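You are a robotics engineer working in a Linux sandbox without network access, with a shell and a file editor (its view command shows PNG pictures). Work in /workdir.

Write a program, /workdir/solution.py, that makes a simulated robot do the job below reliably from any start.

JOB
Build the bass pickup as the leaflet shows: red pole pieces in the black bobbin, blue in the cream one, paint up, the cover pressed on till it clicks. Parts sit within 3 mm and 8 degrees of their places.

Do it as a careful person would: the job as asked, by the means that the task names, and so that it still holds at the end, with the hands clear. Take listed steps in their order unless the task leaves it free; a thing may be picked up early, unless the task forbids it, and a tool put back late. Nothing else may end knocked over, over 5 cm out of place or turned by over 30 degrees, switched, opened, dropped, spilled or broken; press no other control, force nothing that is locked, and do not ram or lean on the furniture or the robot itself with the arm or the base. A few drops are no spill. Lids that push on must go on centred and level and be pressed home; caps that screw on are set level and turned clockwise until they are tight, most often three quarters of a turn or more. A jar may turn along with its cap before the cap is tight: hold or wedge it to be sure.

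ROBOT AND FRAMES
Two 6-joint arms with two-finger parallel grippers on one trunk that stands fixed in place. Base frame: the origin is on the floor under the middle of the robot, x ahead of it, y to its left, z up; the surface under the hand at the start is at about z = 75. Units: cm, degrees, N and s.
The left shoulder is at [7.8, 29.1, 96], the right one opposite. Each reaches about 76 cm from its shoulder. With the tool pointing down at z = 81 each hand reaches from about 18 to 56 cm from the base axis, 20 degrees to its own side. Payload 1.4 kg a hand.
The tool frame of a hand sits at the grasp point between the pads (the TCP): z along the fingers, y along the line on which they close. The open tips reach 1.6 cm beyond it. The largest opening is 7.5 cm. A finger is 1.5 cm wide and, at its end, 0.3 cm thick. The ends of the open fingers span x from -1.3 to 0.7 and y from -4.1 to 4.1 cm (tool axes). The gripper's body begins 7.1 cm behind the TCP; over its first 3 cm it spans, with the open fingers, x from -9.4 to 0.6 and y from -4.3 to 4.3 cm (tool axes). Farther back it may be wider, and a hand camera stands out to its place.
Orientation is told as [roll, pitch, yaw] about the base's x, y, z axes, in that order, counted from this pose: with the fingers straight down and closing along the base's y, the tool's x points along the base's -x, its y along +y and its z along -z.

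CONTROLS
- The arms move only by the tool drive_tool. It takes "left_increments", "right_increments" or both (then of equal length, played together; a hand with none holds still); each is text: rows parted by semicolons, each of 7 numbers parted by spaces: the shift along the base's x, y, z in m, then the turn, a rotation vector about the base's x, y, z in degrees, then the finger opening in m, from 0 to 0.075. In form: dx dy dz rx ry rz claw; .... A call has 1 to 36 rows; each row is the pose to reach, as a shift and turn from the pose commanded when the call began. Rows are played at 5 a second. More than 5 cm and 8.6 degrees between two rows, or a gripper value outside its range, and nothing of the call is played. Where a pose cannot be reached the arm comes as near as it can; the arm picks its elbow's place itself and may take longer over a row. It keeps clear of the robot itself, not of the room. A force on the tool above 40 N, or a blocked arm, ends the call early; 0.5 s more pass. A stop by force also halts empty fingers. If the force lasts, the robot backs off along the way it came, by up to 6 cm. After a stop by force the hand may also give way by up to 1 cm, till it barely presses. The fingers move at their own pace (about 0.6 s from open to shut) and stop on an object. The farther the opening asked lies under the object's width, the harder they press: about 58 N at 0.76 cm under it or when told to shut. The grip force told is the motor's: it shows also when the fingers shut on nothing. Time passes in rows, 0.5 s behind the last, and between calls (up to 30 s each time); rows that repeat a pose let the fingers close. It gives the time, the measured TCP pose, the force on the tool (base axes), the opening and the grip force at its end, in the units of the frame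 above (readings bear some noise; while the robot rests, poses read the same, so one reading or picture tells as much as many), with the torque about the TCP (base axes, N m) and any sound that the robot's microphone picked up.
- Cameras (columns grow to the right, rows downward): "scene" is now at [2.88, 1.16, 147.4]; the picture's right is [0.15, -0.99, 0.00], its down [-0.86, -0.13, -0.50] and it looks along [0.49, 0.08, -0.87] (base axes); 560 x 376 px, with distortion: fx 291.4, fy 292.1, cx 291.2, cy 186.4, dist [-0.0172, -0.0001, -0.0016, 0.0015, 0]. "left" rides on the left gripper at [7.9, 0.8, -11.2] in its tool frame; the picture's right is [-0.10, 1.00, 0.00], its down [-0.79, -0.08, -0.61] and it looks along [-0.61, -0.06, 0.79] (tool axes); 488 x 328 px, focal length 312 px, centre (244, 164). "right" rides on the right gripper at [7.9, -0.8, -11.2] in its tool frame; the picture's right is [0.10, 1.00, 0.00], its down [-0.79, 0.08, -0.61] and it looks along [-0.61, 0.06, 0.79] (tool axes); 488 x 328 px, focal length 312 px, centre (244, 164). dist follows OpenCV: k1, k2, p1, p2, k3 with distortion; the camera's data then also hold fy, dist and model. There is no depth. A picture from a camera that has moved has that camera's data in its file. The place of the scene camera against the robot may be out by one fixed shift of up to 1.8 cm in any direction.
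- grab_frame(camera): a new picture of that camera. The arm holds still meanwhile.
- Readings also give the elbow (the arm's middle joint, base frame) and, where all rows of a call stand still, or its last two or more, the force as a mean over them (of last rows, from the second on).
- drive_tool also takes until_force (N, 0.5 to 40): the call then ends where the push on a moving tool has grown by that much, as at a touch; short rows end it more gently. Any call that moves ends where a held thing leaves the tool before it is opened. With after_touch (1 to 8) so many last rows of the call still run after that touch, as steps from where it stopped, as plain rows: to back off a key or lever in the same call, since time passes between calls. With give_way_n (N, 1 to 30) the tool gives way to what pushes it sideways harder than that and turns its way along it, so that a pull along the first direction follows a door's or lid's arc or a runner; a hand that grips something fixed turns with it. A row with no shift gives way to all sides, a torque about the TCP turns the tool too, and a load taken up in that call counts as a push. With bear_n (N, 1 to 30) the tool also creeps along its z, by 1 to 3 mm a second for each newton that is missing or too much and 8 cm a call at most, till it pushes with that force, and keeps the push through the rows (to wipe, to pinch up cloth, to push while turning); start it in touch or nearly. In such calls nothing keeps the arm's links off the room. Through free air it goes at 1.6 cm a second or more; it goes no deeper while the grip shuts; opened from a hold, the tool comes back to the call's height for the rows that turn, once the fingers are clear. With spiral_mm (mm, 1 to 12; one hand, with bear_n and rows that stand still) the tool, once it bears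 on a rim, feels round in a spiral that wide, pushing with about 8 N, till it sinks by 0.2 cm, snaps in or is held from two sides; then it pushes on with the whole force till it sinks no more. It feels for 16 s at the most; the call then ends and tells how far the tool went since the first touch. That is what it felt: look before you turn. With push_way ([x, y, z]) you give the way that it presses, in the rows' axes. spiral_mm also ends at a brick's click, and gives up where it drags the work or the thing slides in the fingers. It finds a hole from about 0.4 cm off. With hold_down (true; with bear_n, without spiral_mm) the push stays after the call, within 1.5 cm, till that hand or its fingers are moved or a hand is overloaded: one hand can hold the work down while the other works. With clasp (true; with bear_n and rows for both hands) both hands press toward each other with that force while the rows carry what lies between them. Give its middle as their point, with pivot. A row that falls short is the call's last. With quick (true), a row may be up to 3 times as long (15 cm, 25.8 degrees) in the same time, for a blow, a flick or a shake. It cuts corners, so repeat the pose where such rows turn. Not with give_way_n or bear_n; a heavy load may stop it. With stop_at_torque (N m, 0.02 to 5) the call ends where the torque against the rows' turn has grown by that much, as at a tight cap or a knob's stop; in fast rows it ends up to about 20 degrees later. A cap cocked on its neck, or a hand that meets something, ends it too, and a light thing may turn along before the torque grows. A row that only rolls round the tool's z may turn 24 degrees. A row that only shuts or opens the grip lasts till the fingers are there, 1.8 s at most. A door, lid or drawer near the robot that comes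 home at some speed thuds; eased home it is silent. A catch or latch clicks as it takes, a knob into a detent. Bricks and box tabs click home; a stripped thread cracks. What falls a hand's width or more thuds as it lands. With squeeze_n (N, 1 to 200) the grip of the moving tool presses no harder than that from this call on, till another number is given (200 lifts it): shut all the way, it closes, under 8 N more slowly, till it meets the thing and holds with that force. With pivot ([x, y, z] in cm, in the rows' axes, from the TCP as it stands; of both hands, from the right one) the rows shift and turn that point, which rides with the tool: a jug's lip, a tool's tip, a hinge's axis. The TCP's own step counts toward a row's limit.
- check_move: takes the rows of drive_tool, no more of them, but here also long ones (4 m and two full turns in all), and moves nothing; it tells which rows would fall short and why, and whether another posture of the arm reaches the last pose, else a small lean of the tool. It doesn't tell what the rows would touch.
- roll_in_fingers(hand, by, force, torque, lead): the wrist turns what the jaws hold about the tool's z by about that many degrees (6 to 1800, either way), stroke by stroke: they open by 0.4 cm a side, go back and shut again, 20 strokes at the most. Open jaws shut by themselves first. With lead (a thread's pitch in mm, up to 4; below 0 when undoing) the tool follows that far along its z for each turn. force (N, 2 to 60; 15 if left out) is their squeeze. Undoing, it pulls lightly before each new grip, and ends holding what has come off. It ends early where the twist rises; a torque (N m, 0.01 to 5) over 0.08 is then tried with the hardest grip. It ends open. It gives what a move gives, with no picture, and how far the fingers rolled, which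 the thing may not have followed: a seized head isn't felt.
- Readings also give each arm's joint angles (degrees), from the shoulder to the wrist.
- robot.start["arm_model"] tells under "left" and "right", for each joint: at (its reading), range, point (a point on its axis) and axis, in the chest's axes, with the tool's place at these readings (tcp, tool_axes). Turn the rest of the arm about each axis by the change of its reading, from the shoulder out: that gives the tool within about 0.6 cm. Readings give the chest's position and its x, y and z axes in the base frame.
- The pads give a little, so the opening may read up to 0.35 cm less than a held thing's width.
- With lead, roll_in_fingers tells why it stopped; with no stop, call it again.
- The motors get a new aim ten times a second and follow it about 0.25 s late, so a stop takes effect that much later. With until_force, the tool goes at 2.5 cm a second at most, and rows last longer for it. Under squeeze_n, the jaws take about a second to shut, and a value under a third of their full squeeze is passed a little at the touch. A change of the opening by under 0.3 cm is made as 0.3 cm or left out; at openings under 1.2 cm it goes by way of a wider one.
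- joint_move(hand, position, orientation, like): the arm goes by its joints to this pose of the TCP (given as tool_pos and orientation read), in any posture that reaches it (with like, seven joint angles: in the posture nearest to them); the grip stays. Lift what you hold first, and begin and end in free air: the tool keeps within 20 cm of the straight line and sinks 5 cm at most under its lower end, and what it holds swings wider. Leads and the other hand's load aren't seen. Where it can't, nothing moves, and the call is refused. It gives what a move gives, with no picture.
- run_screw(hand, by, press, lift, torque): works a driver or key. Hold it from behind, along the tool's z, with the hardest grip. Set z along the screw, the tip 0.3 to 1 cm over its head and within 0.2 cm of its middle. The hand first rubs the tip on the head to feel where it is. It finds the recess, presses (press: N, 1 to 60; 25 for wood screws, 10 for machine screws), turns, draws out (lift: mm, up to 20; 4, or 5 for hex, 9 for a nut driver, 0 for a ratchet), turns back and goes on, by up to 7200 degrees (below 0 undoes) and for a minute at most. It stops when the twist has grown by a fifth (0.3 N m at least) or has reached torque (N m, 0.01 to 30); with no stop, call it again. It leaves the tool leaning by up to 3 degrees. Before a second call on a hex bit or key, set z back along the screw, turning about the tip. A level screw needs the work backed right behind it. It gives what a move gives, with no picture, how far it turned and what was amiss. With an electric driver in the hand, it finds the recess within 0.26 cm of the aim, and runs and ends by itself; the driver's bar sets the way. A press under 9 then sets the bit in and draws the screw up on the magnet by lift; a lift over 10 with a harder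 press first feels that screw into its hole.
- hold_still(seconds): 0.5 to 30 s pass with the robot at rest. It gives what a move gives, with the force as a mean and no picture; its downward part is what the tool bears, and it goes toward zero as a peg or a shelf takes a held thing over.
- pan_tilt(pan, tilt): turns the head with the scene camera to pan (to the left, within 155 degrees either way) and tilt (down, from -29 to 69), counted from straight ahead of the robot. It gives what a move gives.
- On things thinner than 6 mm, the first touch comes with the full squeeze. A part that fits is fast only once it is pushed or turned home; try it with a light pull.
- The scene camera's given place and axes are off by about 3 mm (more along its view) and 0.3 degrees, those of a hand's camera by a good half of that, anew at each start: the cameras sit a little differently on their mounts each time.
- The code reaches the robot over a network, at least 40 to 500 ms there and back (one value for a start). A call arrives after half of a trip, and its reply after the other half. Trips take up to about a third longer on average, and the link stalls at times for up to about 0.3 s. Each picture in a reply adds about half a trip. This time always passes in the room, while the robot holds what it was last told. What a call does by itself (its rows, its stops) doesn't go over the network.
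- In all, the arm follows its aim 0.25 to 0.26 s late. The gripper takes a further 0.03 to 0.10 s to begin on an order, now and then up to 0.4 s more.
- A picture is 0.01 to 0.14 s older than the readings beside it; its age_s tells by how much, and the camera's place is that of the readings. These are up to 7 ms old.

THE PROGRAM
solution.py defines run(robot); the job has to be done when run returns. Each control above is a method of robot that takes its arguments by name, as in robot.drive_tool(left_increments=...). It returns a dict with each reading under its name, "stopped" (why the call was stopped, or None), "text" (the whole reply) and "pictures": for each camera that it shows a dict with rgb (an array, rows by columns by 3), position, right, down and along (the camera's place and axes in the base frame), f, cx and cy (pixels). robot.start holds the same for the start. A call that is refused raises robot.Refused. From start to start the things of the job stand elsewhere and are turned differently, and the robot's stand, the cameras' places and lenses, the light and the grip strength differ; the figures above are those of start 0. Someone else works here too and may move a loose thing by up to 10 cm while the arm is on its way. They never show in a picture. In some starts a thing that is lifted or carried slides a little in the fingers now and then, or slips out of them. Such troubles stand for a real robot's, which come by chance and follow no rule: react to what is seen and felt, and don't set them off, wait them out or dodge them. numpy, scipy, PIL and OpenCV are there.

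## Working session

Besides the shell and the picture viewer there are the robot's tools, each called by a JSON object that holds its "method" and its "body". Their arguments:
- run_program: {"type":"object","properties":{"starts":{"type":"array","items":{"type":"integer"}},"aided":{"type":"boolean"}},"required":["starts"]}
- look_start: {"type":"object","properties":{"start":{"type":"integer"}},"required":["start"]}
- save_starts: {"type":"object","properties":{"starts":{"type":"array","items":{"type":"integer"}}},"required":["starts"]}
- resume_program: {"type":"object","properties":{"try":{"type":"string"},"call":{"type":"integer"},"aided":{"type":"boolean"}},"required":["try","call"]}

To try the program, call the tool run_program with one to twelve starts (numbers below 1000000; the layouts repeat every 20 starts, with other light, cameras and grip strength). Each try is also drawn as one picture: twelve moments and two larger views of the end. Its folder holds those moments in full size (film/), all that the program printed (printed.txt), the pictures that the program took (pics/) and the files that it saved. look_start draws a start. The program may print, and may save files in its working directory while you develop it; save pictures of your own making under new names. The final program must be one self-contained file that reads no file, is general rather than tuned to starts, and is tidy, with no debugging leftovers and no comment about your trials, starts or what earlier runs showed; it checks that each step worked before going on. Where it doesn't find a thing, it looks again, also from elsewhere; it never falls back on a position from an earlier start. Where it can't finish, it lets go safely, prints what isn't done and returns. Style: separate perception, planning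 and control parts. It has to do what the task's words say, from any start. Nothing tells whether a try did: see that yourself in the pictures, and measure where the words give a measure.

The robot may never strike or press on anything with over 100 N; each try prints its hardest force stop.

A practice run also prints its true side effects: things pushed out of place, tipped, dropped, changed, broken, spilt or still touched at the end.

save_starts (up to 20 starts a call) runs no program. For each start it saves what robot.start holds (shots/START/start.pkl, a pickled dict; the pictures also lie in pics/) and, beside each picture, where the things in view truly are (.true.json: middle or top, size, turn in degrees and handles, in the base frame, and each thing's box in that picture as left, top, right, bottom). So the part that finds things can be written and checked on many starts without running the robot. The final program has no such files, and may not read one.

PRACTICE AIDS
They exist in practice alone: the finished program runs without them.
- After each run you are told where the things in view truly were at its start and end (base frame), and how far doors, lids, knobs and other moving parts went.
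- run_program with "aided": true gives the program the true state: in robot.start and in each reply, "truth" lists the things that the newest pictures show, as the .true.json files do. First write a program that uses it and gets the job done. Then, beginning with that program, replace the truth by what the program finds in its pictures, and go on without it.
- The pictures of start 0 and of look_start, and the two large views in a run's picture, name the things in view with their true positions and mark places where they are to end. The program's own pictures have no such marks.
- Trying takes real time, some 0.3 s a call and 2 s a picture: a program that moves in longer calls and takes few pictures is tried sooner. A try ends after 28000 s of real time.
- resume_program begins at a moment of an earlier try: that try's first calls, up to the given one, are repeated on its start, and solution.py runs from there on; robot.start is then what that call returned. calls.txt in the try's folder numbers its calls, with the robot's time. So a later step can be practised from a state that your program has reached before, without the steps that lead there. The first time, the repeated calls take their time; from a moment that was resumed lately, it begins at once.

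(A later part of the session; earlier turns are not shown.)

View /workdir/runs/002_start1/pics/000_scene.png

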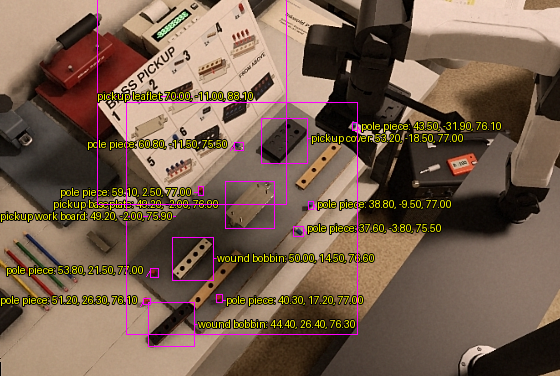

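```bash
cd /workdir; mkdir -p tmp; cat > tmp/mos.py <<'E'
import pickle, json, numpy as np, cv2
ims=[]
for i in range(20):
    s=pickle.load(open(f'shots/{i}/start.pkl','rb'))
    im=s['pictures']['scene']['rgb'][:,:,::-1].copy()
    cv2.putText(im,str(i),(5,20),0,0.7,(0,255,255),2)
    ims.append(im)
    print('==',i,s['left_tool_pos'],s['right_tool_pos'],s.get('head pan, tilt'),s['pictures']['scene']['position'],s['chest position'], s['pictures']['scene']['f'])
    th={}
    for c in ('scene','left','right'):
        for t in json.load(open(f'shots/{i}/pics/000_{c}.true.json'))['things']:
            th[(t['name'],tuple(t['centre']))]=t
    for k in sorted(th):
        t=th[k]
        print('   ',t['name'],t['centre'],t['size'],t['yaw'],t['tilt'],t['foot_top_z'], [kk for kk in t if kk not in ('name','centre','size','yaw','tilt','foot_top_z','box')])
for k in range(4):
    sub=ims[k*6:k*6+6]
    while len(sub)<6: sub.append(np.zeros_like(ims[0]))
    cv2.imwrite(f'tmp/mos{k}.png',np.vstack([np.hstack(sub[:3]),np.hstack(sub[3:])]))
E
python3 tmp/mos.py
```

```text
== 0 [29.85, 15.04, 97.28] [26.82, -6.19, 97.27] [8.8, 60.0] [  2.88   1.16 147.4 ] [0.02, -0.02, 96.0] 291.4
    paper roll [47.5, 25.5, 77.8] [5.2, 5.2, 5.7] 180.0 0 [75.0, 80.7] []
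    pencil [54.0, 42.5, 75.3] [0.8, 0.7, 17.6] -90.0 90 [74.8, 75.8] []
    pickup baseplate [29.2, 8.0, 76.9] [12.8, 5.4, 1.8] -90.0 0 [76.0, 77.8] []
    pickup cover [33.2, -8.5, 77.0] [9.7, 5.2, 2.1] -90.0 0 [76.0, 78.1] []
    pickup leaflet [49.6, -0.4, 88.1] [38.0, 15.7, 26.1] -92.0 0 [75.0, 101.1] []
    pickup work board [29.2, 8.0, 75.9] [52.0, 21.0, 1.8] -90.0 0 [75.0, 76.8] []
    pole piece [20.9, -20.0, 76.1] [1.0, 1.0, 2.1] 56.0 0 [75.0, 77.1] []
    pole piece [23.4, 9.0, 77.0] [1.0, 1.0, 2.1] 75.0 0 [76.0, 78.1] []
    pole piece [24.2, 14.9, 77.0] [1.0, 1.0, 2.1] -175.0 0 [76.0, 78.1] []
    pole piece [24.7, -16.9, 77.0] [1.0, 1.0, 2.1] -112.0 0 [76.0, 78.1] []
    pole piece [26.9, 30.5, 77.0] [1.0, 1.0, 2.1] 100.0 0 [76.0, 78.1] []
    pole piece [31.6, -19.3, 76.1] [1.0, 1.0, 2.1] -46.0 0 [75.0, 77.1] []
    pole piece [41.4, 26.6, 76.1] [1.0, 1.0, 2.1] -142.0 0 [75.0, 77.1] []
    staple strip [48.0, 34.0, 75.5] [1.3, 6.0, 1.1] -90.0 0 [75.0, 76.1] []
    wound bobbin [23.1, 37.5, 76.2] [9.2, 2.3, 1.2] 108.0 7 [75.0, 77.4] []
    wound bobbin [29.4, 22.7, 76.6] [9.2, 2.3, 1.2] -90.0 0 [76.0, 77.2] []
== 1 [26.67, 45.62, 97.21] [29.71, -15.3, 102.95] None [ 12.63  27.9  173.89] [-0.01, -0.0, 96.0] 507.4
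    pickup baseplate [49.2, -2.0, 76.9] [12.8, 5.4, 1.8] -90.0 0 [76.0, 77.8] []
    pickup cover [53.2, -18.5, 77.0] [9.7, 5.2, 2.1] -90.0 0 [76.0, 78.1] []
    pickup leaflet [70.0, -11.0, 88.1] [38.0, 15.7, 26.1] -90.0 0 [75.0, 101.1] []
    pickup work board [49.2, -2.0, 75.9] [52.0, 21.0, 1.8] -90.0 0 [75.0, 76.8] []
    pole piece [37.6, -3.8, 75.5] [1.0, 1.0, 2.1] 87.0 90 [74.9, 76.0] []
    pole piece [38.8, -9.5, 77.0] [1.0, 1.0, 2.1] -16.0 0 [76.0, 78.1] []
    pole piece [40.3, 17.2, 77.0] [1.0, 1.0, 2.1] 171.0 0 [76.0, 78.1] []
    pole piece [43.5, -31.9, 76.1] [1.0, 1.0, 2.1] 131.0 0 [75.0, 77.1] []
    pole piece [51.2, 26.3, 76.1] [1.0, 1.0, 2.1] -39.0 0 [75.0, 77.1] []
    pole piece [53.8, 21.5, 77.0] [1.0, 1.0, 2.1] 98.0 0 [76.0, 78.1] []
    pole piece [59.1, 2.5, 77.0] [1.0, 1.0, 2.1] 28.0 0 [76.0, 78.1] []
    pole piece [60.8, -11.5, 75.5] [1.0, 1.0, 2.1] 88.0 90 [74.8, 76.1] []
    wound bobbin [44.4, 26.4, 76.3] [9.2, 2.3, 1.2] -98.0 8 [75.0, 77.5] []
    wound bobbin [50.0, 14.5, 76.6] [9.2, 2.3, 1.2] -90.0 0 [76.0, 77.2] []
== 2 [32.09, 23.2, 97.24] [27.78, -43.06, 96.95] None [  6.2  -23.63 176.48] [-0.01, -0.02, 96.0] 507.4
    paper roll [57.5, 25.5, 77.8] [5.2, 5.2, 5.7] 180.0 0 [75.0, 80.7] []
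    pickup baseplate [39.2, 8.0, 76.9] [12.8, 5.4, 1.8] -90.0 0 [76.0, 77.8] []
    pickup cover [43.2, -8.5, 77.0] [9.7, 5.2, 2.1] -90.0 0 [76.0, 78.1] []
    pickup leaflet [60.4, -1.3, 88.1] [38.0, 15.7, 26.1] -91.0 0 [75.0, 101.1] []
    pickup work board [39.2, 8.0, 75.9] [52.0, 21.0, 1.8] -90.0 0 [75.0, 76.8] []
    pole piece [27.6, -11.4, 75.5] [1.0, 1.0, 2.1] 82.0 90 [74.8, 76.1] []
    pole piece [27.8, 30.6, 76.1] [1.0, 1.0, 2.1] 81.0 0 [75.0, 77.1] []
    pole piece [29.9, 28.2, 77.0] [1.0, 1.0, 2.1] 33.0 0 [76.0, 78.1] []
    pole piece [33.8, -20.9, 76.1] [1.0, 1.0, 2.1] 81.0 0 [75.0, 77.1] []
    pole piece [33.9, 35.4, 76.1] [1.0, 1.0, 2.1] -56.0 0 [75.0, 77.1] []
    pole piece [36.6, -16.2, 77.0] [1.0, 1.0, 2.1] 101.0 0 [76.0, 78.1] []
    pole piece [46.0, 13.1, 77.0] [1.0, 1.0, 2.1] -21.0 0 [76.0, 78.1] []
    pole piece [49.3, -15.6, 77.0] [1.0, 1.0, 2.1] 41.0 0 [76.0, 78.1] []
    staple strip [58.0, 34.0, 75.5] [1.3, 6.0, 1.1] -90.0 0 [75.0, 76.1] []
    wound bobbin [39.7, 33.0, 76.6] [9.2, 2.3, 1.2] -101.0 0 [76.0, 77.2] []
    wound bobbin [51.0, 26.4, 76.3] [9.2, 2.3, 1.2] -109.0 15 [75.0, 77.5] []
== 3 [35.84, 24.09, 97.27] [26.61, -6.78, 97.29] None [ 13.35 -16.68 171.05] [-0.0, 0.02, 96.02] 507.4
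    paper roll [62.5, 25.5, 77.8] [5.2, 5.2, 5.7] 180.0 0 [75.0, 80.7] []
    pickup baseplate [44.2, 8.0, 76.9] [12.8, 5.4, 1.8] -90.0 0 [76.0, 77.8] []
    pickup cover [48.2, -8.5, 77.0] [9.7, 5.2, 2.1] -90.0 0 [76.0, 78.1] []
    pickup leaflet [64.5, -1.9, 88.1] [38.0, 15.7, 26.1] -89.0 0 [75.0, 101.1] []
    pickup work board [44.2, 8.0, 75.9] [52.0, 21.0, 1.8] -90.0 0 [75.0, 76.8] []
    pole piece [32.4, -21.2, 76.1] [1.0, 1.0, 2.1] -100.0 0 [75.0, 77.1] []
    pole piece [34.3, 8.6, 77.0] [1.0, 1.0, 2.1] 162.0 0 [76.0, 78.1] []
    pole piece [35.7, 30.0, 77.0] [1.0, 1.0, 2.1] 113.0 0 [76.0, 78.1] []
    pole piece [36.9, 34.9, 76.1] [1.0, 1.0, 2.1] -121.0 0 [75.0, 77.1] []
    pole piece [38.3, -22.7, 76.1] [1.0, 1.0, 2.1] -14.0 0 [75.0, 77.1] []
    pole piece [48.3, -20.1, 76.1] [1.0, 1.0, 2.1] -175.0 0 [75.0, 77.1] []
    pole piece [49.8, 28.0, 77.0] [1.0, 1.0, 2.1] -144.0 0 [76.0, 78.1] []
    pole piece [55.8, 20.0, 75.5] [1.0, 1.0, 2.1] 94.0 90 [74.8, 76.1] []
    staple strip [63.0, 34.0, 75.5] [1.3, 6.0, 1.1] -90.0 0 [75.0, 76.1] []
    wound bobbin [45.0, 24.5, 76.6] [9.2, 2.3, 1.2] -90.0 0 [76.0, 77.2] []
    wound bobbin [48.7, 33.7, 76.6] [9.2, 2.3, 1.2] -19.0 0 [76.0, 77.2] []
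== 4 [27.65, 44.02, 97.08] [33.4, -21.12, 99.45] None [-3.0000e-02 -6.7030e+01  1.4038e+02] [0.0, 0.01, 96.01] 507.4
    label cassette [62.0, 42.0, 77.4] [8.6, 7.2, 4.8] -90.0 0 [75.0, 79.8] []
    parcel [59.2, 62.0, 78.5] [15.0, 11.0, 7.0] -90.0 0 [75.0, 82.0] []
    pickup baseplate [39.2, -7.0, 76.9] [12.8, 5.4, 1.8] -90.0 0 [76.0, 77.8] []
    pickup cover [43.2, -23.5, 77.0] [9.7, 5.2, 2.1] -90.0 0 [76.0, 78.1] []
    pickup leaflet [59.8, -18.7, 88.1] [38.0, 15.7, 26.1] -89.0 0 [75.0, 101.1] []
    pickup work board [39.2, -7.0, 75.9] [52.0, 21.0, 1.8] -90.0 0 [75.0, 76.8] []
    pole piece [27.7, -12.0, 76.1] [1.0, 1.0, 2.1] 135.0 0 [75.0, 77.1] []
    pole piece [29.2, 17.1, 77.0] [1.0, 1.0, 2.1] 166.0 0 [76.0, 78.1] []
    pole piece [31.3, 7.9, 77.0] [1.0, 1.0, 2.1] 125.0 0 [76.0, 78.1] []
    pole piece [34.6, -32.8, 77.0] [1.0, 1.0, 2.1] 120.0 0 [76.0, 78.1] []
    pole piece [37.3, -31.0, 77.0] [1.0, 1.0, 2.1] 95.0 0 [76.0, 78.1] []
    pole piece [42.5, 21.5, 76.1] [1.0, 1.0, 2.1] 79.0 0 [75.0, 77.1] []
    pole piece [45.7, -6.6, 77.0] [1.0, 1.0, 2.1] 176.0 0 [76.0, 78.1] []
    pole piece [47.6, -3.4, 77.0] [1.0, 1.0, 2.1] -46.0 0 [76.0, 78.1] []
    wound bobbin [34.1, 22.0, 76.2] [9.2, 2.3, 1.2] -93.0 8 [75.0, 77.4] []
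    wound bobbin [46.3, 14.5, 76.6] [9.2, 2.3, 1.2] 171.0 0 [76.0, 77.2] []
== 5 [25.69, 46.58, 97.19] [31.9, -10.4, 97.29] None [ 11.88  26.29 175.14] [0.01, 0.0, 96.0] 470.0
    pickup baseplate [44.2, 3.0, 76.9] [12.8, 5.4, 1.8] -90.0 0 [76.0, 77.8] []
    pickup cover [48.2, -13.5, 77.0] [9.7, 5.2, 2.1] -90.0 0 [76.0, 78.1] []
    pickup leaflet [65.0, -7.3, 88.1] [38.0, 15.7, 26.1] -91.0 0 [75.0, 101.1] []
    pickup work board [44.2, 3.0, 75.9] [52.0, 21.0, 1.8] -90.0 0 [75.0, 76.8] []
    pole piece [32.8, -13.4, 76.1] [1.0, 1.0, 2.1] -107.0 0 [75.0, 77.1] []
    pole piece [34.7, 11.4, 77.0] [1.0, 1.0, 2.1] -18.0 0 [76.0, 78.1] []
    pole piece [37.4, -24.0, 76.1] [1.0, 1.0, 2.1] 58.0 0 [75.0, 77.1] []
    pole piece [41.4, 23.4, 77.0] [1.0, 1.0, 2.1] -54.0 0 [76.0, 78.1] []
    pole piece [41.9, 28.2, 77.0] [1.0, 1.0, 2.1] 6.0 0 [76.0, 78.1] []
    pole piece [50.9, 2.3, 77.0] [1.0, 1.0, 2.1] 94.0 0 [76.0, 78.1] []
    pole piece [57.2, 26.1, 76.1] [1.0, 1.0, 2.1] 81.0 0 [75.0, 77.1] []
    wound bobbin [34.1, 22.2, 76.6] [9.2, 2.3, 1.2] -89.0 0 [76.0, 77.2] []
    wound bobbin [50.4, 19.5, 76.6] [9.2, 2.3, 1.2] -90.0 0 [76.0, 77.2] []
== 6 [30.25, 14.1, 100.96] [25.98, -46.01, 102.71] None [ 16.09  67.93 143.1 ] [-0.0, -0.01, 96.0] 480.6
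    paper roll [62.5, 20.5, 77.8] [5.2, 5.2, 5.7] 180.0 0 [75.0, 80.7] []
    pickup baseplate [44.2, 3.0, 76.9] [12.8, 5.4, 1.8] -90.0 0 [76.0, 77.8] []
    pickup cover [48.2, -13.5, 77.0] [9.7, 5.2, 2.1] -90.0 0 [76.0, 78.1] []
    pickup leaflet [64.7, -6.6, 88.1] [38.0, 15.7, 26.1] -91.0 0 [75.0, 101.1] []
    pickup work board [44.2, 3.0, 75.9] [52.0, 21.0, 1.8] -90.0 0 [75.0, 76.8] []
    pole piece [32.5, -14.9, 76.1] [1.0, 1.0, 2.1] 113.0 0 [75.0, 77.1] []
    pole piece [32.9, 18.5, 76.1] [1.0, 1.0, 2.1] 111.0 0 [75.0, 77.1] []
    pole piece [34.6, -21.7, 77.0] [1.0, 1.0, 2.1] 144.0 0 [76.0, 78.1] []
    pole piece [35.1, -25.3, 76.1] [1.0, 1.0, 2.1] -46.0 0 [75.0, 77.1] []
    pole piece [35.9, 26.8, 77.0] [1.0, 1.0, 2.1] 56.0 0 [76.0, 78.1] []
    pole piece [47.1, -24.5, 75.5] [1.0, 1.0, 2.1] -179.0 90 [74.9, 76.0] []
    pole piece [49.6, 9.9, 77.0] [1.0, 1.0, 2.1] -72.0 0 [76.0, 78.1] []
    pole piece [52.3, 26.5, 77.0] [1.0, 1.0, 2.1] 173.0 0 [76.0, 78.1] []
    staple strip [63.0, 29.0, 75.5] [1.3, 6.0, 1.1] -90.0 0 [75.0, 76.1] []
    wound bobbin [42.0, 33.7, 75.6] [9.2, 2.3, 1.2] 170.0 0 [75.0, 76.2] []
    wound bobbin [44.4, 20.2, 76.6] [9.2, 2.3, 1.2] -172.0 0 [76.0, 77.2] []
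== 7 [32.57, 22.41, 101.48] [31.15, -12.0, 97.31] None [  0.44 -65.9  115.76] [-0.02, -0.01, 95.99] 502.8
    paper roll [57.5, 20.5, 77.8] [5.2, 5.2, 5.7] 180.0 0 [75.0, 80.7] []
    pickup baseplate [39.2, 3.0, 76.9] [12.8, 5.4, 1.8] -90.0 0 [76.0, 77.8] []
    pickup cover [43.2, -13.5, 77.0] [9.7, 5.2, 2.1] -90.0 0 [76.0, 78.1] []
    pickup leaflet [60.7, -6.4, 88.1] [38.0, 15.7, 26.1] -93.0 0 [75.0, 101.1] []
    pickup work board [39.2, 3.0, 75.9] [52.0, 21.0, 1.8] -90.0 0 [75.0, 76.8] []
    pole piece [27.9, -19.7, 76.1] [1.0, 1.0, 2.1] 64.0 0 [75.0, 77.1] []
    pole piece [28.0, -9.7, 76.1] [1.0, 1.0, 2.1] 99.0 0 [75.0, 77.1] []
    pole piece [28.1, -2.8, 76.1] [1.0, 1.0, 2.1] -6.0 0 [75.0, 77.1] []
    pole piece [29.6, 15.9, 77.0] [1.0, 1.0, 2.1] 5.0 0 [76.0, 78.1] []
    pole piece [34.8, -22.4, 77.0] [1.0, 1.0, 2.1] 125.0 0 [76.0, 78.1] []
    pole piece [38.3, 29.7, 76.1] [1.0, 1.0, 2.1] -113.0 0 [75.0, 77.1] []
    pole piece [52.1, 20.7, 76.1] [1.0, 1.0, 2.1] -102.0 0 [75.0, 77.1] []
    pole piece [52.7, 24.0, 76.1] [1.0, 1.0, 2.1] -131.0 0 [75.0, 77.1] []
    staple strip [58.0, 29.0, 75.5] [1.3, 6.0, 1.1] -90.0 0 [75.0, 76.1] []
    wound bobbin [33.6, 38.0, 75.6] [9.2, 2.3, 1.2] 178.0 0 [75.0, 76.2] []
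    wound bobbin [43.6, 25.2, 76.6] [9.2, 2.3, 1.2] -68.0 0 [76.0, 77.2] []
== 8 [32.22, 8.87, 97.33] [32.34, -22.69, 97.26] None [ 10.47 -78.56 107.99] [0.0, 0.0, 96.0] 507.4
    paper roll [62.5, 10.5, 77.8] [5.2, 5.2, 5.7] 180.0 0 [75.0, 80.7] []
    pickup baseplate [44.2, -7.0, 76.9] [12.8, 5.4, 1.8] -90.0 0 [76.0, 77.8] []
    pickup cover [48.2, -23.5, 77.0] [9.7, 5.2, 2.1] -90.0 0 [76.0, 78.1] []
    pickup leaflet [65.0, -16.0, 88.1] [38.0, 15.7, 26.1] -90.0 0 [75.0, 101.1] []
    pickup work board [44.2, -7.0, 75.9] [52.0, 21.0, 1.8] -90.0 0 [75.0, 76.8] []
    pole piece [32.5, -1.8, 76.1] [1.0, 1.0, 2.1] 125.0 0 [75.0, 77.1] []
    pole piece [35.8, 9.1, 77.0] [1.0, 1.0, 2.1] -45.0 0 [76.0, 78.1] []
    pole piece [36.5, 14.5, 77.0] [1.0, 1.0, 2.1] 158.0 0 [76.0, 78.1] []
    pole piece [36.7, -32.1, 77.0] [1.0, 1.0, 2.1] 115.0 0 [76.0, 78.1] []
    pole piece [38.4, -18.1, 77.0] [1.0, 1.0, 2.1] -90.0 0 [76.0, 78.1] []
    pole piece [40.0, -30.5, 77.0] [1.0, 1.0, 2.1] 65.0 0 [76.0, 78.1] []
    pole piece [51.2, 18.0, 77.0] [1.0, 1.0, 2.1] -87.0 0 [76.0, 78.1] []
    pole piece [55.8, -25.0, 75.5] [1.0, 1.0, 2.1] 91.0 90 [74.9, 76.0] []
    staple strip [63.0, 19.0, 75.5] [1.3, 6.0, 1.1] -90.0 0 [75.0, 76.1] []
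    wound bobbin [38.0, 24.8, 75.6] [9.2, 2.3, 1.2] 136.0 0 [75.0, 76.2] []
    wound bobbin [46.1, 13.4, 76.6] [9.2, 2.3, 1.2] 59.0 0 [76.0, 77.2] []
== 9 [31.1, 12.38, 97.29] [31.17, -12.35, 97.31] None [ 12.65 -64.64 143.68] [0.01, -0.01, 96.0] 507.4
    paper roll [52.5, 15.5, 77.8] [5.2, 5.2, 5.7] 180.0 0 [75.0, 80.7] []
    pickup baseplate [34.2, -2.0, 76.9] [12.8, 5.4, 1.8] -90.0 0 [76.0, 77.8] []
    pickup cover [38.2, -18.5, 77.0] [9.7, 5.2, 2.1] -90.0 0 [76.0, 78.1] []
    pickup leaflet [54.9, -12.7, 88.1] [38.0, 15.7, 26.1] -88.0 0 [75.0, 101.1] []
    pickup work board [34.2, -2.0, 75.9] [52.0, 21.0, 1.8] -90.0 0 [75.0, 76.8] []
    pole piece [22.1, -2.2, 76.1] [1.0, 1.0, 2.1] -177.0 0 [75.0, 77.1] []
    pole piece [22.3, -13.5, 75.5] [1.0, 1.0, 2.1] -91.0 90 [74.8, 76.1] []
    pole piece [24.5, 6.0, 77.0] [1.0, 1.0, 2.1] -141.0 0 [76.0, 78.1] []
    pole piece [25.3, 22.2, 77.0] [1.0, 1.0, 2.1] -101.0 0 [76.0, 78.1] []
    pole piece [26.2, 26.5, 76.1] [1.0, 1.0, 2.1] 167.0 0 [75.0, 77.1] []
    pole piece [30.3, -31.8, 76.1] [1.0, 1.0, 2.1] -1.0 0 [75.0, 77.1] []
    pole piece [39.5, -27.8, 77.0] [1.0, 1.0, 2.1] -24.0 0 [76.0, 78.1] []
    pole piece [45.9, 19.6, 76.1] [1.0, 1.0, 2.1] 129.0 0 [75.0, 77.1] []
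    staple strip [53.0, 24.0, 75.5] [1.3, 6.0, 1.1] -90.0 0 [75.0, 76.1] []
    wound bobbin [33.0, 25.1, 76.4] [9.2, 2.3, 1.2] 106.0 10 [75.0, 77.8] []
    wound bobbin [35.8, 13.3, 76.6] [9.2, 2.3, 1.2] -129.0 0 [76.0, 77.2] []
== 10 [31.48, 11.41, 97.28] [29.55, -15.64, 102.84] None [ -0.19 -70.48 123.61] [-0.0, 0.01, 96.01] 507.4
    paper roll [62.5, 20.5, 77.8] [5.2, 5.2, 5.7] 180.0 0 [75.0, 80.7] []
    pickup baseplate [44.2, 3.0, 76.9] [12.8, 5.4, 1.8] -90.0 0 [76.0, 77.8] []
    pickup cover [48.2, -13.5, 77.0] [9.7, 5.2, 2.1] -90.0 0 [76.0, 78.1] []
    pickup leaflet [65.0, -14.5, 88.1] [38.0, 15.7, 26.1] -89.0 0 [75.0, 101.1] []
    pickup work board [44.2, 3.0, 75.9] [52.0, 21.0, 1.8] -90.0 0 [75.0, 76.8] []
    pole piece [32.5, -20.6, 76.1] [1.0, 1.0, 2.1] 45.0 0 [75.0, 77.1] []
    pole piece [36.3, 17.5, 77.0] [1.0, 1.0, 2.1] 175.0 0 [76.0, 78.1] []
    pole piece [39.5, -28.4, 76.1] [1.0, 1.0, 2.1] -104.0 0 [75.0, 77.1] []
    pole piece [47.4, 18.2, 77.0] [1.0, 1.0, 2.1] -148.0 0 [76.0, 78.1] []
    pole piece [48.2, -22.9, 77.0] [1.0, 1.0, 2.1] 30.0 0 [76.0, 78.1] []
    pole piece [49.3, 28.8, 77.0] [1.0, 1.0, 2.1] -75.0 0 [76.0, 78.1] []
    pole piece [50.6, 2.9, 77.0] [1.0, 1.0, 2.1] 107.0 0 [76.0, 78.1] []
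    pole piece [51.5, 6.5, 77.0] [1.0, 1.0, 2.1] 56.0 0 [76.0, 78.1] []
    staple strip [63.0, 29.0, 75.5] [1.3, 6.0, 1.1] -90.0 0 [75.0, 76.1] []
    wound bobbin [43.5, 26.9, 76.6] [9.2, 2.3, 1.2] -115.0 0 [76.0, 77.2] []
    wound bobbin [50.4, 19.5, 76.6] [9.2, 2.3, 1.2] -90.0 0 [76.0, 77.2] []
== 11 [29.56, 15.57, 99.83] [26.19, -8.28, 100.86] None [ -0.95 -73.4  115.57] [0.01, 0.0, 96.01] 507.4
    paper roll [52.5, 20.5, 77.8] [5.2, 5.2, 5.7] 180.0 0 [75.0, 80.7] []
    pencil [59.0, 37.5, 75.3] [0.8, 0.7, 17.6] -90.0 90 [74.8, 75.8] []
    pickup baseplate [34.2, 3.0, 76.9] [12.8, 5.4, 1.8] -90.0 0 [76.0, 77.8] []
    pickup cover [31.4, -27.0, 76.6] [9.7, 5.2, 2.1] -27.0 7 [75.0, 78.2] []
    pickup leaflet [56.0, -8.7, 88.1] [38.0, 15.7, 26.1] -90.0 0 [75.0, 101.1] []
    pickup work board [34.2, 3.0, 75.9] [52.0, 21.0, 1.8] -90.0 0 [75.0, 76.8] []
    pole piece [22.6, -14.7, 75.5] [1.0, 1.0, 2.1] 90.0 90 [74.8, 76.1] []
    pole piece [22.8, -18.5, 76.1] [1.0, 1.0, 2.1] -167.0 0 [75.0, 77.1] []
    pole piece [23.2, 12.5, 76.1] [1.0, 1.0, 2.1] 98.0 0 [75.0, 77.1] []
    pole piece [24.1, -6.3, 77.0] [1.0, 1.0, 2.1] -75.0 0 [76.0, 78.1] []
    pole piece [31.8, 32.3, 76.1] [1.0, 1.0, 2.1] -90.0 0 [75.0, 77.1] []
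    pole piece [36.7, 27.7, 77.0] [1.0, 1.0, 2.1] -170.0 0 [76.0, 78.1] []
    pole piece [44.6, -19.1, 77.0] [1.0, 1.0, 2.1] 69.0 0 [76.0, 78.1] []
    staple strip [53.0, 29.0, 75.5] [1.3, 6.0, 1.1] -90.0 0 [75.0, 76.1] []
    wound bobbin [35.5, 23.4, 76.6] [9.2, 2.3, 1.2] -15.0 0 [76.0, 77.2] []
    wound bobbin [45.7, 19.5, 76.2] [9.2, 2.3, 1.2] -94.0 40 [75.0, 77.4] []
== 12 [30.93, 12.62, 97.31] [30.14, -14.46, 101.5] None [  9.16 -77.03 107.31] [0.0, 0.0, 96.02] 505.2
    paper roll [52.5, 20.5, 77.8] [5.2, 5.2, 5.7] 180.0 0 [75.0, 80.7] []
    pickup baseplate [34.2, 3.0, 76.9] [12.8, 5.4, 1.8] -90.0 0 [76.0, 77.8] []
    pickup cover [34.2, -26.7, 76.6] [9.7, 5.2, 2.1] -97.0 7 [75.0, 78.3] []
    pickup leaflet [55.7, -10.5, 88.1] [38.0, 15.7, 26.1] -93.0 0 [75.0, 101.1] []
    pickup work board [34.2, 3.0, 75.9] [52.0, 21.0, 1.8] -90.0 0 [75.0, 76.8] []
    pole piece [22.6, -0.7, 76.1] [1.0, 1.0, 2.1] 49.0 0 [75.0, 77.1] []
    pole piece [23.9, 24.3, 77.0] [1.0, 1.0, 2.1] -81.0 0 [76.0, 78.1] []
    pole piece [25.2, -21.2, 77.0] [1.0, 1.0, 2.1] 164.0 0 [76.0, 78.1] []
    pole piece [27.0, 9.7, 77.0] [1.0, 1.0, 2.1] -144.0 0 [76.0, 78.1] []
    pole piece [27.2, 27.0, 77.0] [1.0, 1.0, 2.1] -16.0 0 [76.0, 78.1] []
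    pole piece [34.2, 32.9, 76.1] [1.0, 1.0, 2.1] 130.0 0 [75.0, 77.1] []
    pole piece [43.4, -21.5, 77.0] [1.0, 1.0, 2.1] -20.0 0 [76.0, 78.1] []
    pole piece [44.4, 0.0, 77.0] [1.0, 1.0, 2.1] 175.0 0 [76.0, 78.1] []
    staple strip [53.0, 29.0, 75.5] [1.3, 6.0, 1.1] -90.0 0 [75.0, 76.1] []
    wound bobbin [27.3, 36.0, 75.6] [9.2, 2.3, 1.2] 57.0 0 [75.0, 76.2] []
    wound bobbin [46.4, 24.2, 76.1] [9.2, 2.3, 1.2] 96.0 27 [75.0, 77.1] []
== 13 [30.17, 14.4, 97.28] [30.2, -14.24, 102.14] None [  4.35 -63.46 133.57] [-0.03, 0.01, 96.01] 469.2
    paper roll [52.5, 20.5, 77.8] [5.2, 5.2, 5.7] 180.0 0 [75.0, 80.7] []
    pickup baseplate [34.2, 3.0, 76.9] [12.8, 5.4, 1.8] -90.0 0 [76.0, 77.8] []
    pickup cover [38.2, -13.5, 77.0] [9.7, 5.2, 2.1] -90.0 0 [76.0, 78.1] []
    pickup leaflet [55.6, -7.2, 88.1] [38.0, 15.7, 26.1] -89.0 0 [75.0, 101.1] []
    pickup work board [34.2, 3.0, 75.9] [52.0, 21.0, 1.8] -90.0 0 [75.0, 76.8] []
    pole piece [26.9, -22.5, 77.0] [1.0, 1.0, 2.1] -141.0 0 [76.0, 78.1] []
    pole piece [28.4, -26.2, 76.1] [1.0, 1.0, 2.1] -142.0 0 [75.0, 77.1] []
    pole piece [30.1, 28.6, 77.0] [1.0, 1.0, 2.1] -95.0 0 [76.0, 78.1] []
    pole piece [36.2, 19.0, 77.0] [1.0, 1.0, 2.1] 150.0 0 [76.0, 78.1] []
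    pole piece [38.5, -20.5, 77.0] [1.0, 1.0, 2.1] -161.0 0 [76.0, 78.1] []
    pole piece [41.6, -21.5, 77.0] [1.0, 1.0, 2.1] -19.0 0 [76.0, 78.1] []
    pole piece [42.8, 13.7, 77.0] [1.0, 1.0, 2.1] -88.0 0 [76.0, 78.1] []
    pole piece [43.1, 18.5, 77.0] [1.0, 1.0, 2.1] 50.0 0 [76.0, 78.1] []
    staple strip [53.0, 29.0, 75.5] [1.3, 6.0, 1.1] -90.0 0 [75.0, 76.1] []
    wound bobbin [36.7, 31.8, 76.2] [9.2, 2.3, 1.2] 94.0 8 [75.0, 77.4] []
    wound bobbin [41.0, 23.6, 76.6] [9.2, 2.3, 1.2] -168.0 0 [76.0, 77.2] []
== 14 [32.21, 8.94, 97.34] [28.24, -17.82, 100.09] None [  6.26 -64.56 140.53] [0.01, -0.0, 95.98] 467.8
    paper roll [52.5, 15.5, 77.8] [5.2, 5.2, 5.7] 180.0 0 [75.0, 80.7] []
    pickup baseplate [34.2, -2.0, 76.9] [12.8, 5.4, 1.8] -90.0 0 [76.0, 77.8] []
    pickup cover [38.2, -18.5, 77.0] [9.7, 5.2, 2.1] -90.0 0 [76.0, 78.1] []
    pickup leaflet [55.7, -11.4, 88.1] [38.0, 15.7, 26.1] -90.0 0 [75.0, 101.1] []
    pickup work board [34.2, -2.0, 75.9] [52.0, 21.0, 1.8] -90.0 0 [75.0, 76.8] []
    pole piece [22.5, -26.3, 75.5] [1.0, 1.0, 2.1] -90.0 90 [74.9, 76.0] []
    pole piece [23.9, -17.9, 77.0] [1.0, 1.0, 2.1] -85.0 0 [76.0, 78.1] []
    pole piece [25.1, -0.7, 77.0] [1.0, 1.0, 2.1] 117.0 0 [76.0, 78.1] []
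    pole piece [25.8, 12.6, 77.0] [1.0, 1.0, 2.1] -144.0 0 [76.0, 78.1] []
    pole piece [28.3, 27.0, 76.1] [1.0, 1.0, 2.1] 100.0 0 [75.0, 77.1] []
    pole piece [31.3, -32.5, 76.1] [1.0, 1.0, 2.1] 55.0 0 [75.0, 77.1] []
    pole piece [31.9, -29.2, 75.5] [1.0, 1.0, 2.1] 176.0 90 [74.9, 76.0] []
    pole piece [41.0, 22.7, 77.0] [1.0, 1.0, 2.1] -158.0 0 [76.0, 78.1] []
    staple strip [53.0, 24.0, 75.5] [1.3, 6.0, 1.1] -90.0 0 [75.0, 76.1] []
    wound bobbin [35.0, 14.5, 76.6] [9.2, 2.3, 1.2] -90.0 0 [76.0, 77.2] []
    wound bobbin [42.8, 15.2, 76.6] [9.2, 2.3, 1.2] -13.0 0 [76.0, 77.2] []
== 15 [25.48, 46.49, 97.15] [31.64, -10.96, 97.31] None [  3.11 -69.09 118.72] [0.01, 0.02, 95.98] 507.4
    pickup baseplate [49.2, -2.0, 76.9] [12.8, 5.4, 1.8] -90.0 0 [76.0, 77.8] []
    pickup cover [51.1, -29.9, 76.8] [9.7, 5.2, 2.1] 34.0 9 [75.0, 78.6] []
    pickup leaflet [70.0, -11.0, 88.1] [38.0, 15.7, 26.1] -90.0 0 [75.0, 101.1] []
    pickup work board [49.2, -2.0, 75.9] [52.0, 21.0, 1.8] -90.0 0 [75.0, 76.8] []
    pole piece [37.4, -13.7, 76.1] [1.0, 1.0, 2.1] 132.0 0 [75.0, 77.1] []
    pole piece [37.5, -19.9, 75.5] [1.0, 1.0, 2.1] 90.0 90 [74.9, 76.0] []
    pole piece [42.6, -29.2, 75.5] [1.0, 1.0, 2.1] 179.0 90 [74.8, 76.1] []
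    pole piece [48.1, 27.1, 76.1] [1.0, 1.0, 2.1] 110.0 0 [75.0, 77.1] []
    pole piece [54.8, 20.3, 77.0] [1.0, 1.0, 2.1] -27.0 0 [76.0, 78.1] []
    pole piece [56.1, 9.7, 77.0] [1.0, 1.0, 2.1] 117.0 0 [76.0, 78.1] []
    pole piece [56.9, 13.6, 77.0] [1.0, 1.0, 2.1] -124.0 0 [76.0, 78.1] []
    pole piece [60.8, -4.2, 75.5] [1.0, 1.0, 2.1] -90.0 90 [74.8, 76.1] []
    wound bobbin [47.5, 21.9, 76.6] [9.2, 2.3, 1.2] 155.0 0 [76.0, 77.2] []
    wound bobbin [61.5, 22.0, 76.7] [9.2, 2.3, 1.2] -160.0 1 [76.0, 77.3] []
== 16 [24.87, 47.61, 99.74] [27.05, -44.68, 97.18] None [  9.5   20.43 179.19] [0.0, 0.0, 96.01] 447.7
    pickup cover [53.2, -13.5, 77.0] [9.7, 5.2, 2.1] -90.0 0 [76.0, 78.1] []
    pole piece [37.4, -7.0, 76.1] [1.0, 1.0, 2.1] 63.0 0 [75.0, 77.1] []
    pole piece [40.5, 21.0, 77.0] [1.0, 1.0, 2.1] 172.0 0 [76.0, 78.1] []
    pole piece [42.6, 9.9, 77.0] [1.0, 1.0, 2.1] 28.0 0 [76.0, 78.1] []
    pole piece [43.9, 28.8, 77.0] [1.0, 1.0, 2.1] 44.0 0 [76.0, 78.1] []
    pole piece [44.9, -21.5, 77.0] [1.0, 1.0, 2.1] -92.0 0 [76.0, 78.1] []
    pole piece [47.1, 34.0, 76.1] [1.0, 1.0, 2.1] 56.0 0 [75.0, 77.1] []
    pole piece [57.6, -20.6, 77.0] [1.0, 1.0, 2.1] -54.0 0 [76.0, 78.1] []
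    pole piece [60.4, -14.2, 76.1] [1.0, 1.0, 2.1] -179.0 0 [75.0, 77.1] []
    wound bobbin [52.7, 28.6, 76.6] [9.2, 2.3, 1.2] 156.0 0 [76.0, 77.2] []
    wound bobbin [55.4, 19.5, 76.6] [9.2, 2.3, 1.2] -90.0 0 [76.0, 77.2] []
== 17 [27.91, 43.28, 101.55] [34.56, -19.48, 97.27] None [ -2.06 -71.74 121.95] [0.0, 0.01, 95.99] 491.8
    pickup baseplate [44.2, -7.0, 76.9] [12.8, 5.4, 1.8] -90.0 0 [76.0, 77.8] []
    pickup cover [48.2, -23.5, 77.0] [9.7, 5.2, 2.1] -90.0 0 [76.0, 78.1] []
    pickup leaflet [65.0, -16.0, 88.1] [38.0, 15.7, 26.1] -90.0 0 [75.0, 101.1] []
    pickup work board [44.2, -7.0, 75.9] [52.0, 21.0, 1.8] -90.0 0 [75.0, 76.8] []
    pole piece [33.2, -19.7, 76.1] [1.0, 1.0, 2.1] 35.0 0 [75.0, 77.1] []
    pole piece [34.3, -35.5, 76.1] [1.0, 1.0, 2.1] -142.0 0 [75.0, 77.1] []
    pole piece [34.7, 7.9, 77.0] [1.0, 1.0, 2.1] 22.0 0 [76.0, 78.1] []
    pole piece [43.9, -36.1, 76.1] [1.0, 1.0, 2.1] 110.0 0 [75.0, 77.1] []
    pole piece [46.8, -34.1, 75.5] [1.0, 1.0, 2.1] -180.0 90 [74.8, 76.1] []
    pole piece [50.6, -5.6, 77.0] [1.0, 1.0, 2.1] 123.0 0 [76.0, 78.1] []
    pole piece [53.2, 17.0, 77.0] [1.0, 1.0, 2.1] -133.0 0 [76.0, 78.1] []
    pole piece [57.2, 10.2, 76.1] [1.0, 1.0, 2.1] 51.0 0 [75.0, 77.1] []
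    wound bobbin [41.8, 29.1, 75.6] [9.2, 2.3, 1.2] -41.0 0 [75.0, 76.2] []
    wound bobbin [46.6, 10.2, 76.6] [9.2, 2.3, 1.2] 25.0 0 [76.0, 77.2] []
== 18 [28.89, 41.38, 99.23] [31.24, -24.32, 103.26] None [  2.    23.25 174.93] [0.0, -0.0, 96.0] 507.4
    label cassette [62.0, 42.0, 77.4] [8.6, 7.2, 4.8] -90.0 0 [75.0, 79.8] []
    parcel [59.2, 62.0, 78.5] [15.0, 11.0, 7.0] -90.0 0 [75.0, 82.0] []
    pickup baseplate [39.2, -7.0, 76.9] [12.8, 5.4, 1.8] -90.0 0 [76.0, 77.8] []
    pickup cover [43.2, -23.5, 77.0] [9.7, 5.2, 2.1] -90.0 0 [76.0, 78.1] []
    pickup leaflet [59.4, -15.0, 88.1] [38.0, 15.7, 26.1] -90.0 0 [75.0, 101.1] []
    pickup work board [39.2, -7.0, 75.9] [52.0, 21.0, 1.8] -90.0 0 [75.0, 76.8] []
    pole piece [27.1, -29.3, 76.1] [1.0, 1.0, 2.1] 39.0 0 [75.0, 77.1] []
    pole piece [27.3, -23.3, 76.1] [1.0, 1.0, 2.1] 26.0 0 [75.0, 77.1] []
    pole piece [27.5, -33.1, 76.1] [1.0, 1.0, 2.1] 155.0 0 [75.0, 77.1] []
    pole piece [27.7, 17.6, 76.1] [1.0, 1.0, 2.1] -135.0 0 [75.0, 77.1] []
    pole piece [29.9, -34.6, 76.1] [1.0, 1.0, 2.1] -12.0 0 [75.0, 77.1] []
    pole piece [38.1, 2.6, 77.0] [1.0, 1.0, 2.1] -4.0 0 [76.0, 78.1] []
    pole piece [51.8, 14.9, 76.1] [1.0, 1.0, 2.1] -92.0 0 [75.0, 77.1] []
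    pole piece [53.1, 7.0, 76.1] [1.0, 1.0, 2.1] 108.0 0 [75.0, 77.1] []
    wound bobbin [39.8, 19.5, 76.4] [9.2, 2.3, 1.2] -166.0 23 [75.0, 77.9] []
    wound bobbin [40.5, 10.8, 76.6] [9.2, 2.3, 1.2] 11.0 0 [76.0, 77.2] []
== 19 [28.7, 27.38, 102.65] [27.32, 0.87, 97.33] None [ -0.13 -64.25 108.5 ] [-0.01, 0.01, 95.99] 507.4
    paper roll [57.5, 25.5, 77.8] [5.2, 5.2, 5.7] 180.0 0 [75.0, 80.7] []
    pickup baseplate [39.2, 8.0, 76.9] [12.8, 5.4, 1.8] -90.0 0 [76.0, 77.8] []
    pickup cover [43.2, -8.5, 77.0] [9.7, 5.2, 2.1] -90.0 0 [76.0, 78.1] []
    pickup leaflet [60.6, -1.2, 88.1] [38.0, 15.7, 26.1] -88.0 0 [75.0, 101.1] []
    pickup work board [39.2, 8.0, 75.9] [52.0, 21.0, 1.8] -90.0 0 [75.0, 76.8] []
    pole piece [27.6, 4.5, 75.5] [1.0, 1.0, 2.1] 92.0 90 [74.8, 76.1] []
    pole piece [29.4, 8.4, 77.0] [1.0, 1.0, 2.1] -153.0 0 [76.0, 78.1] []
    pole piece [31.8, 37.8, 76.1] [1.0, 1.0, 2.1] -131.0 0 [75.0, 77.1] []
    pole piece [32.0, -19.0, 76.1] [1.0, 1.0, 2.1] 57.0 0 [75.0, 77.1] []
    pole piece [35.7, 21.8, 77.0] [1.0, 1.0, 2.1] 65.0 0 [76.0, 78.1] []
    pole piece [37.4, 27.3, 77.0] [1.0, 1.0, 2.1] -142.0 0 [76.0, 78.1] []
    pole piece [47.0, 7.5, 77.0] [1.0, 1.0, 2.1] 117.0 0 [76.0, 78.1] []
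    pole piece [48.0, 33.1, 77.0] [1.0, 1.0, 2.1] -24.0 0 [76.0, 78.1] []
    staple strip [58.0, 34.0, 75.5] [1.3, 6.0, 1.1] -90.0 0 [75.0, 76.1] []
    wound bobbin [38.9, 36.5, 76.2] [9.2, 2.3, 1.2] -117.0 8 [75.0, 77.5] []
    wound bobbin [49.5, 26.3, 76.6] [9.2, 2.3, 1.2] 75.0 0 [76.0, 77.2] []
```

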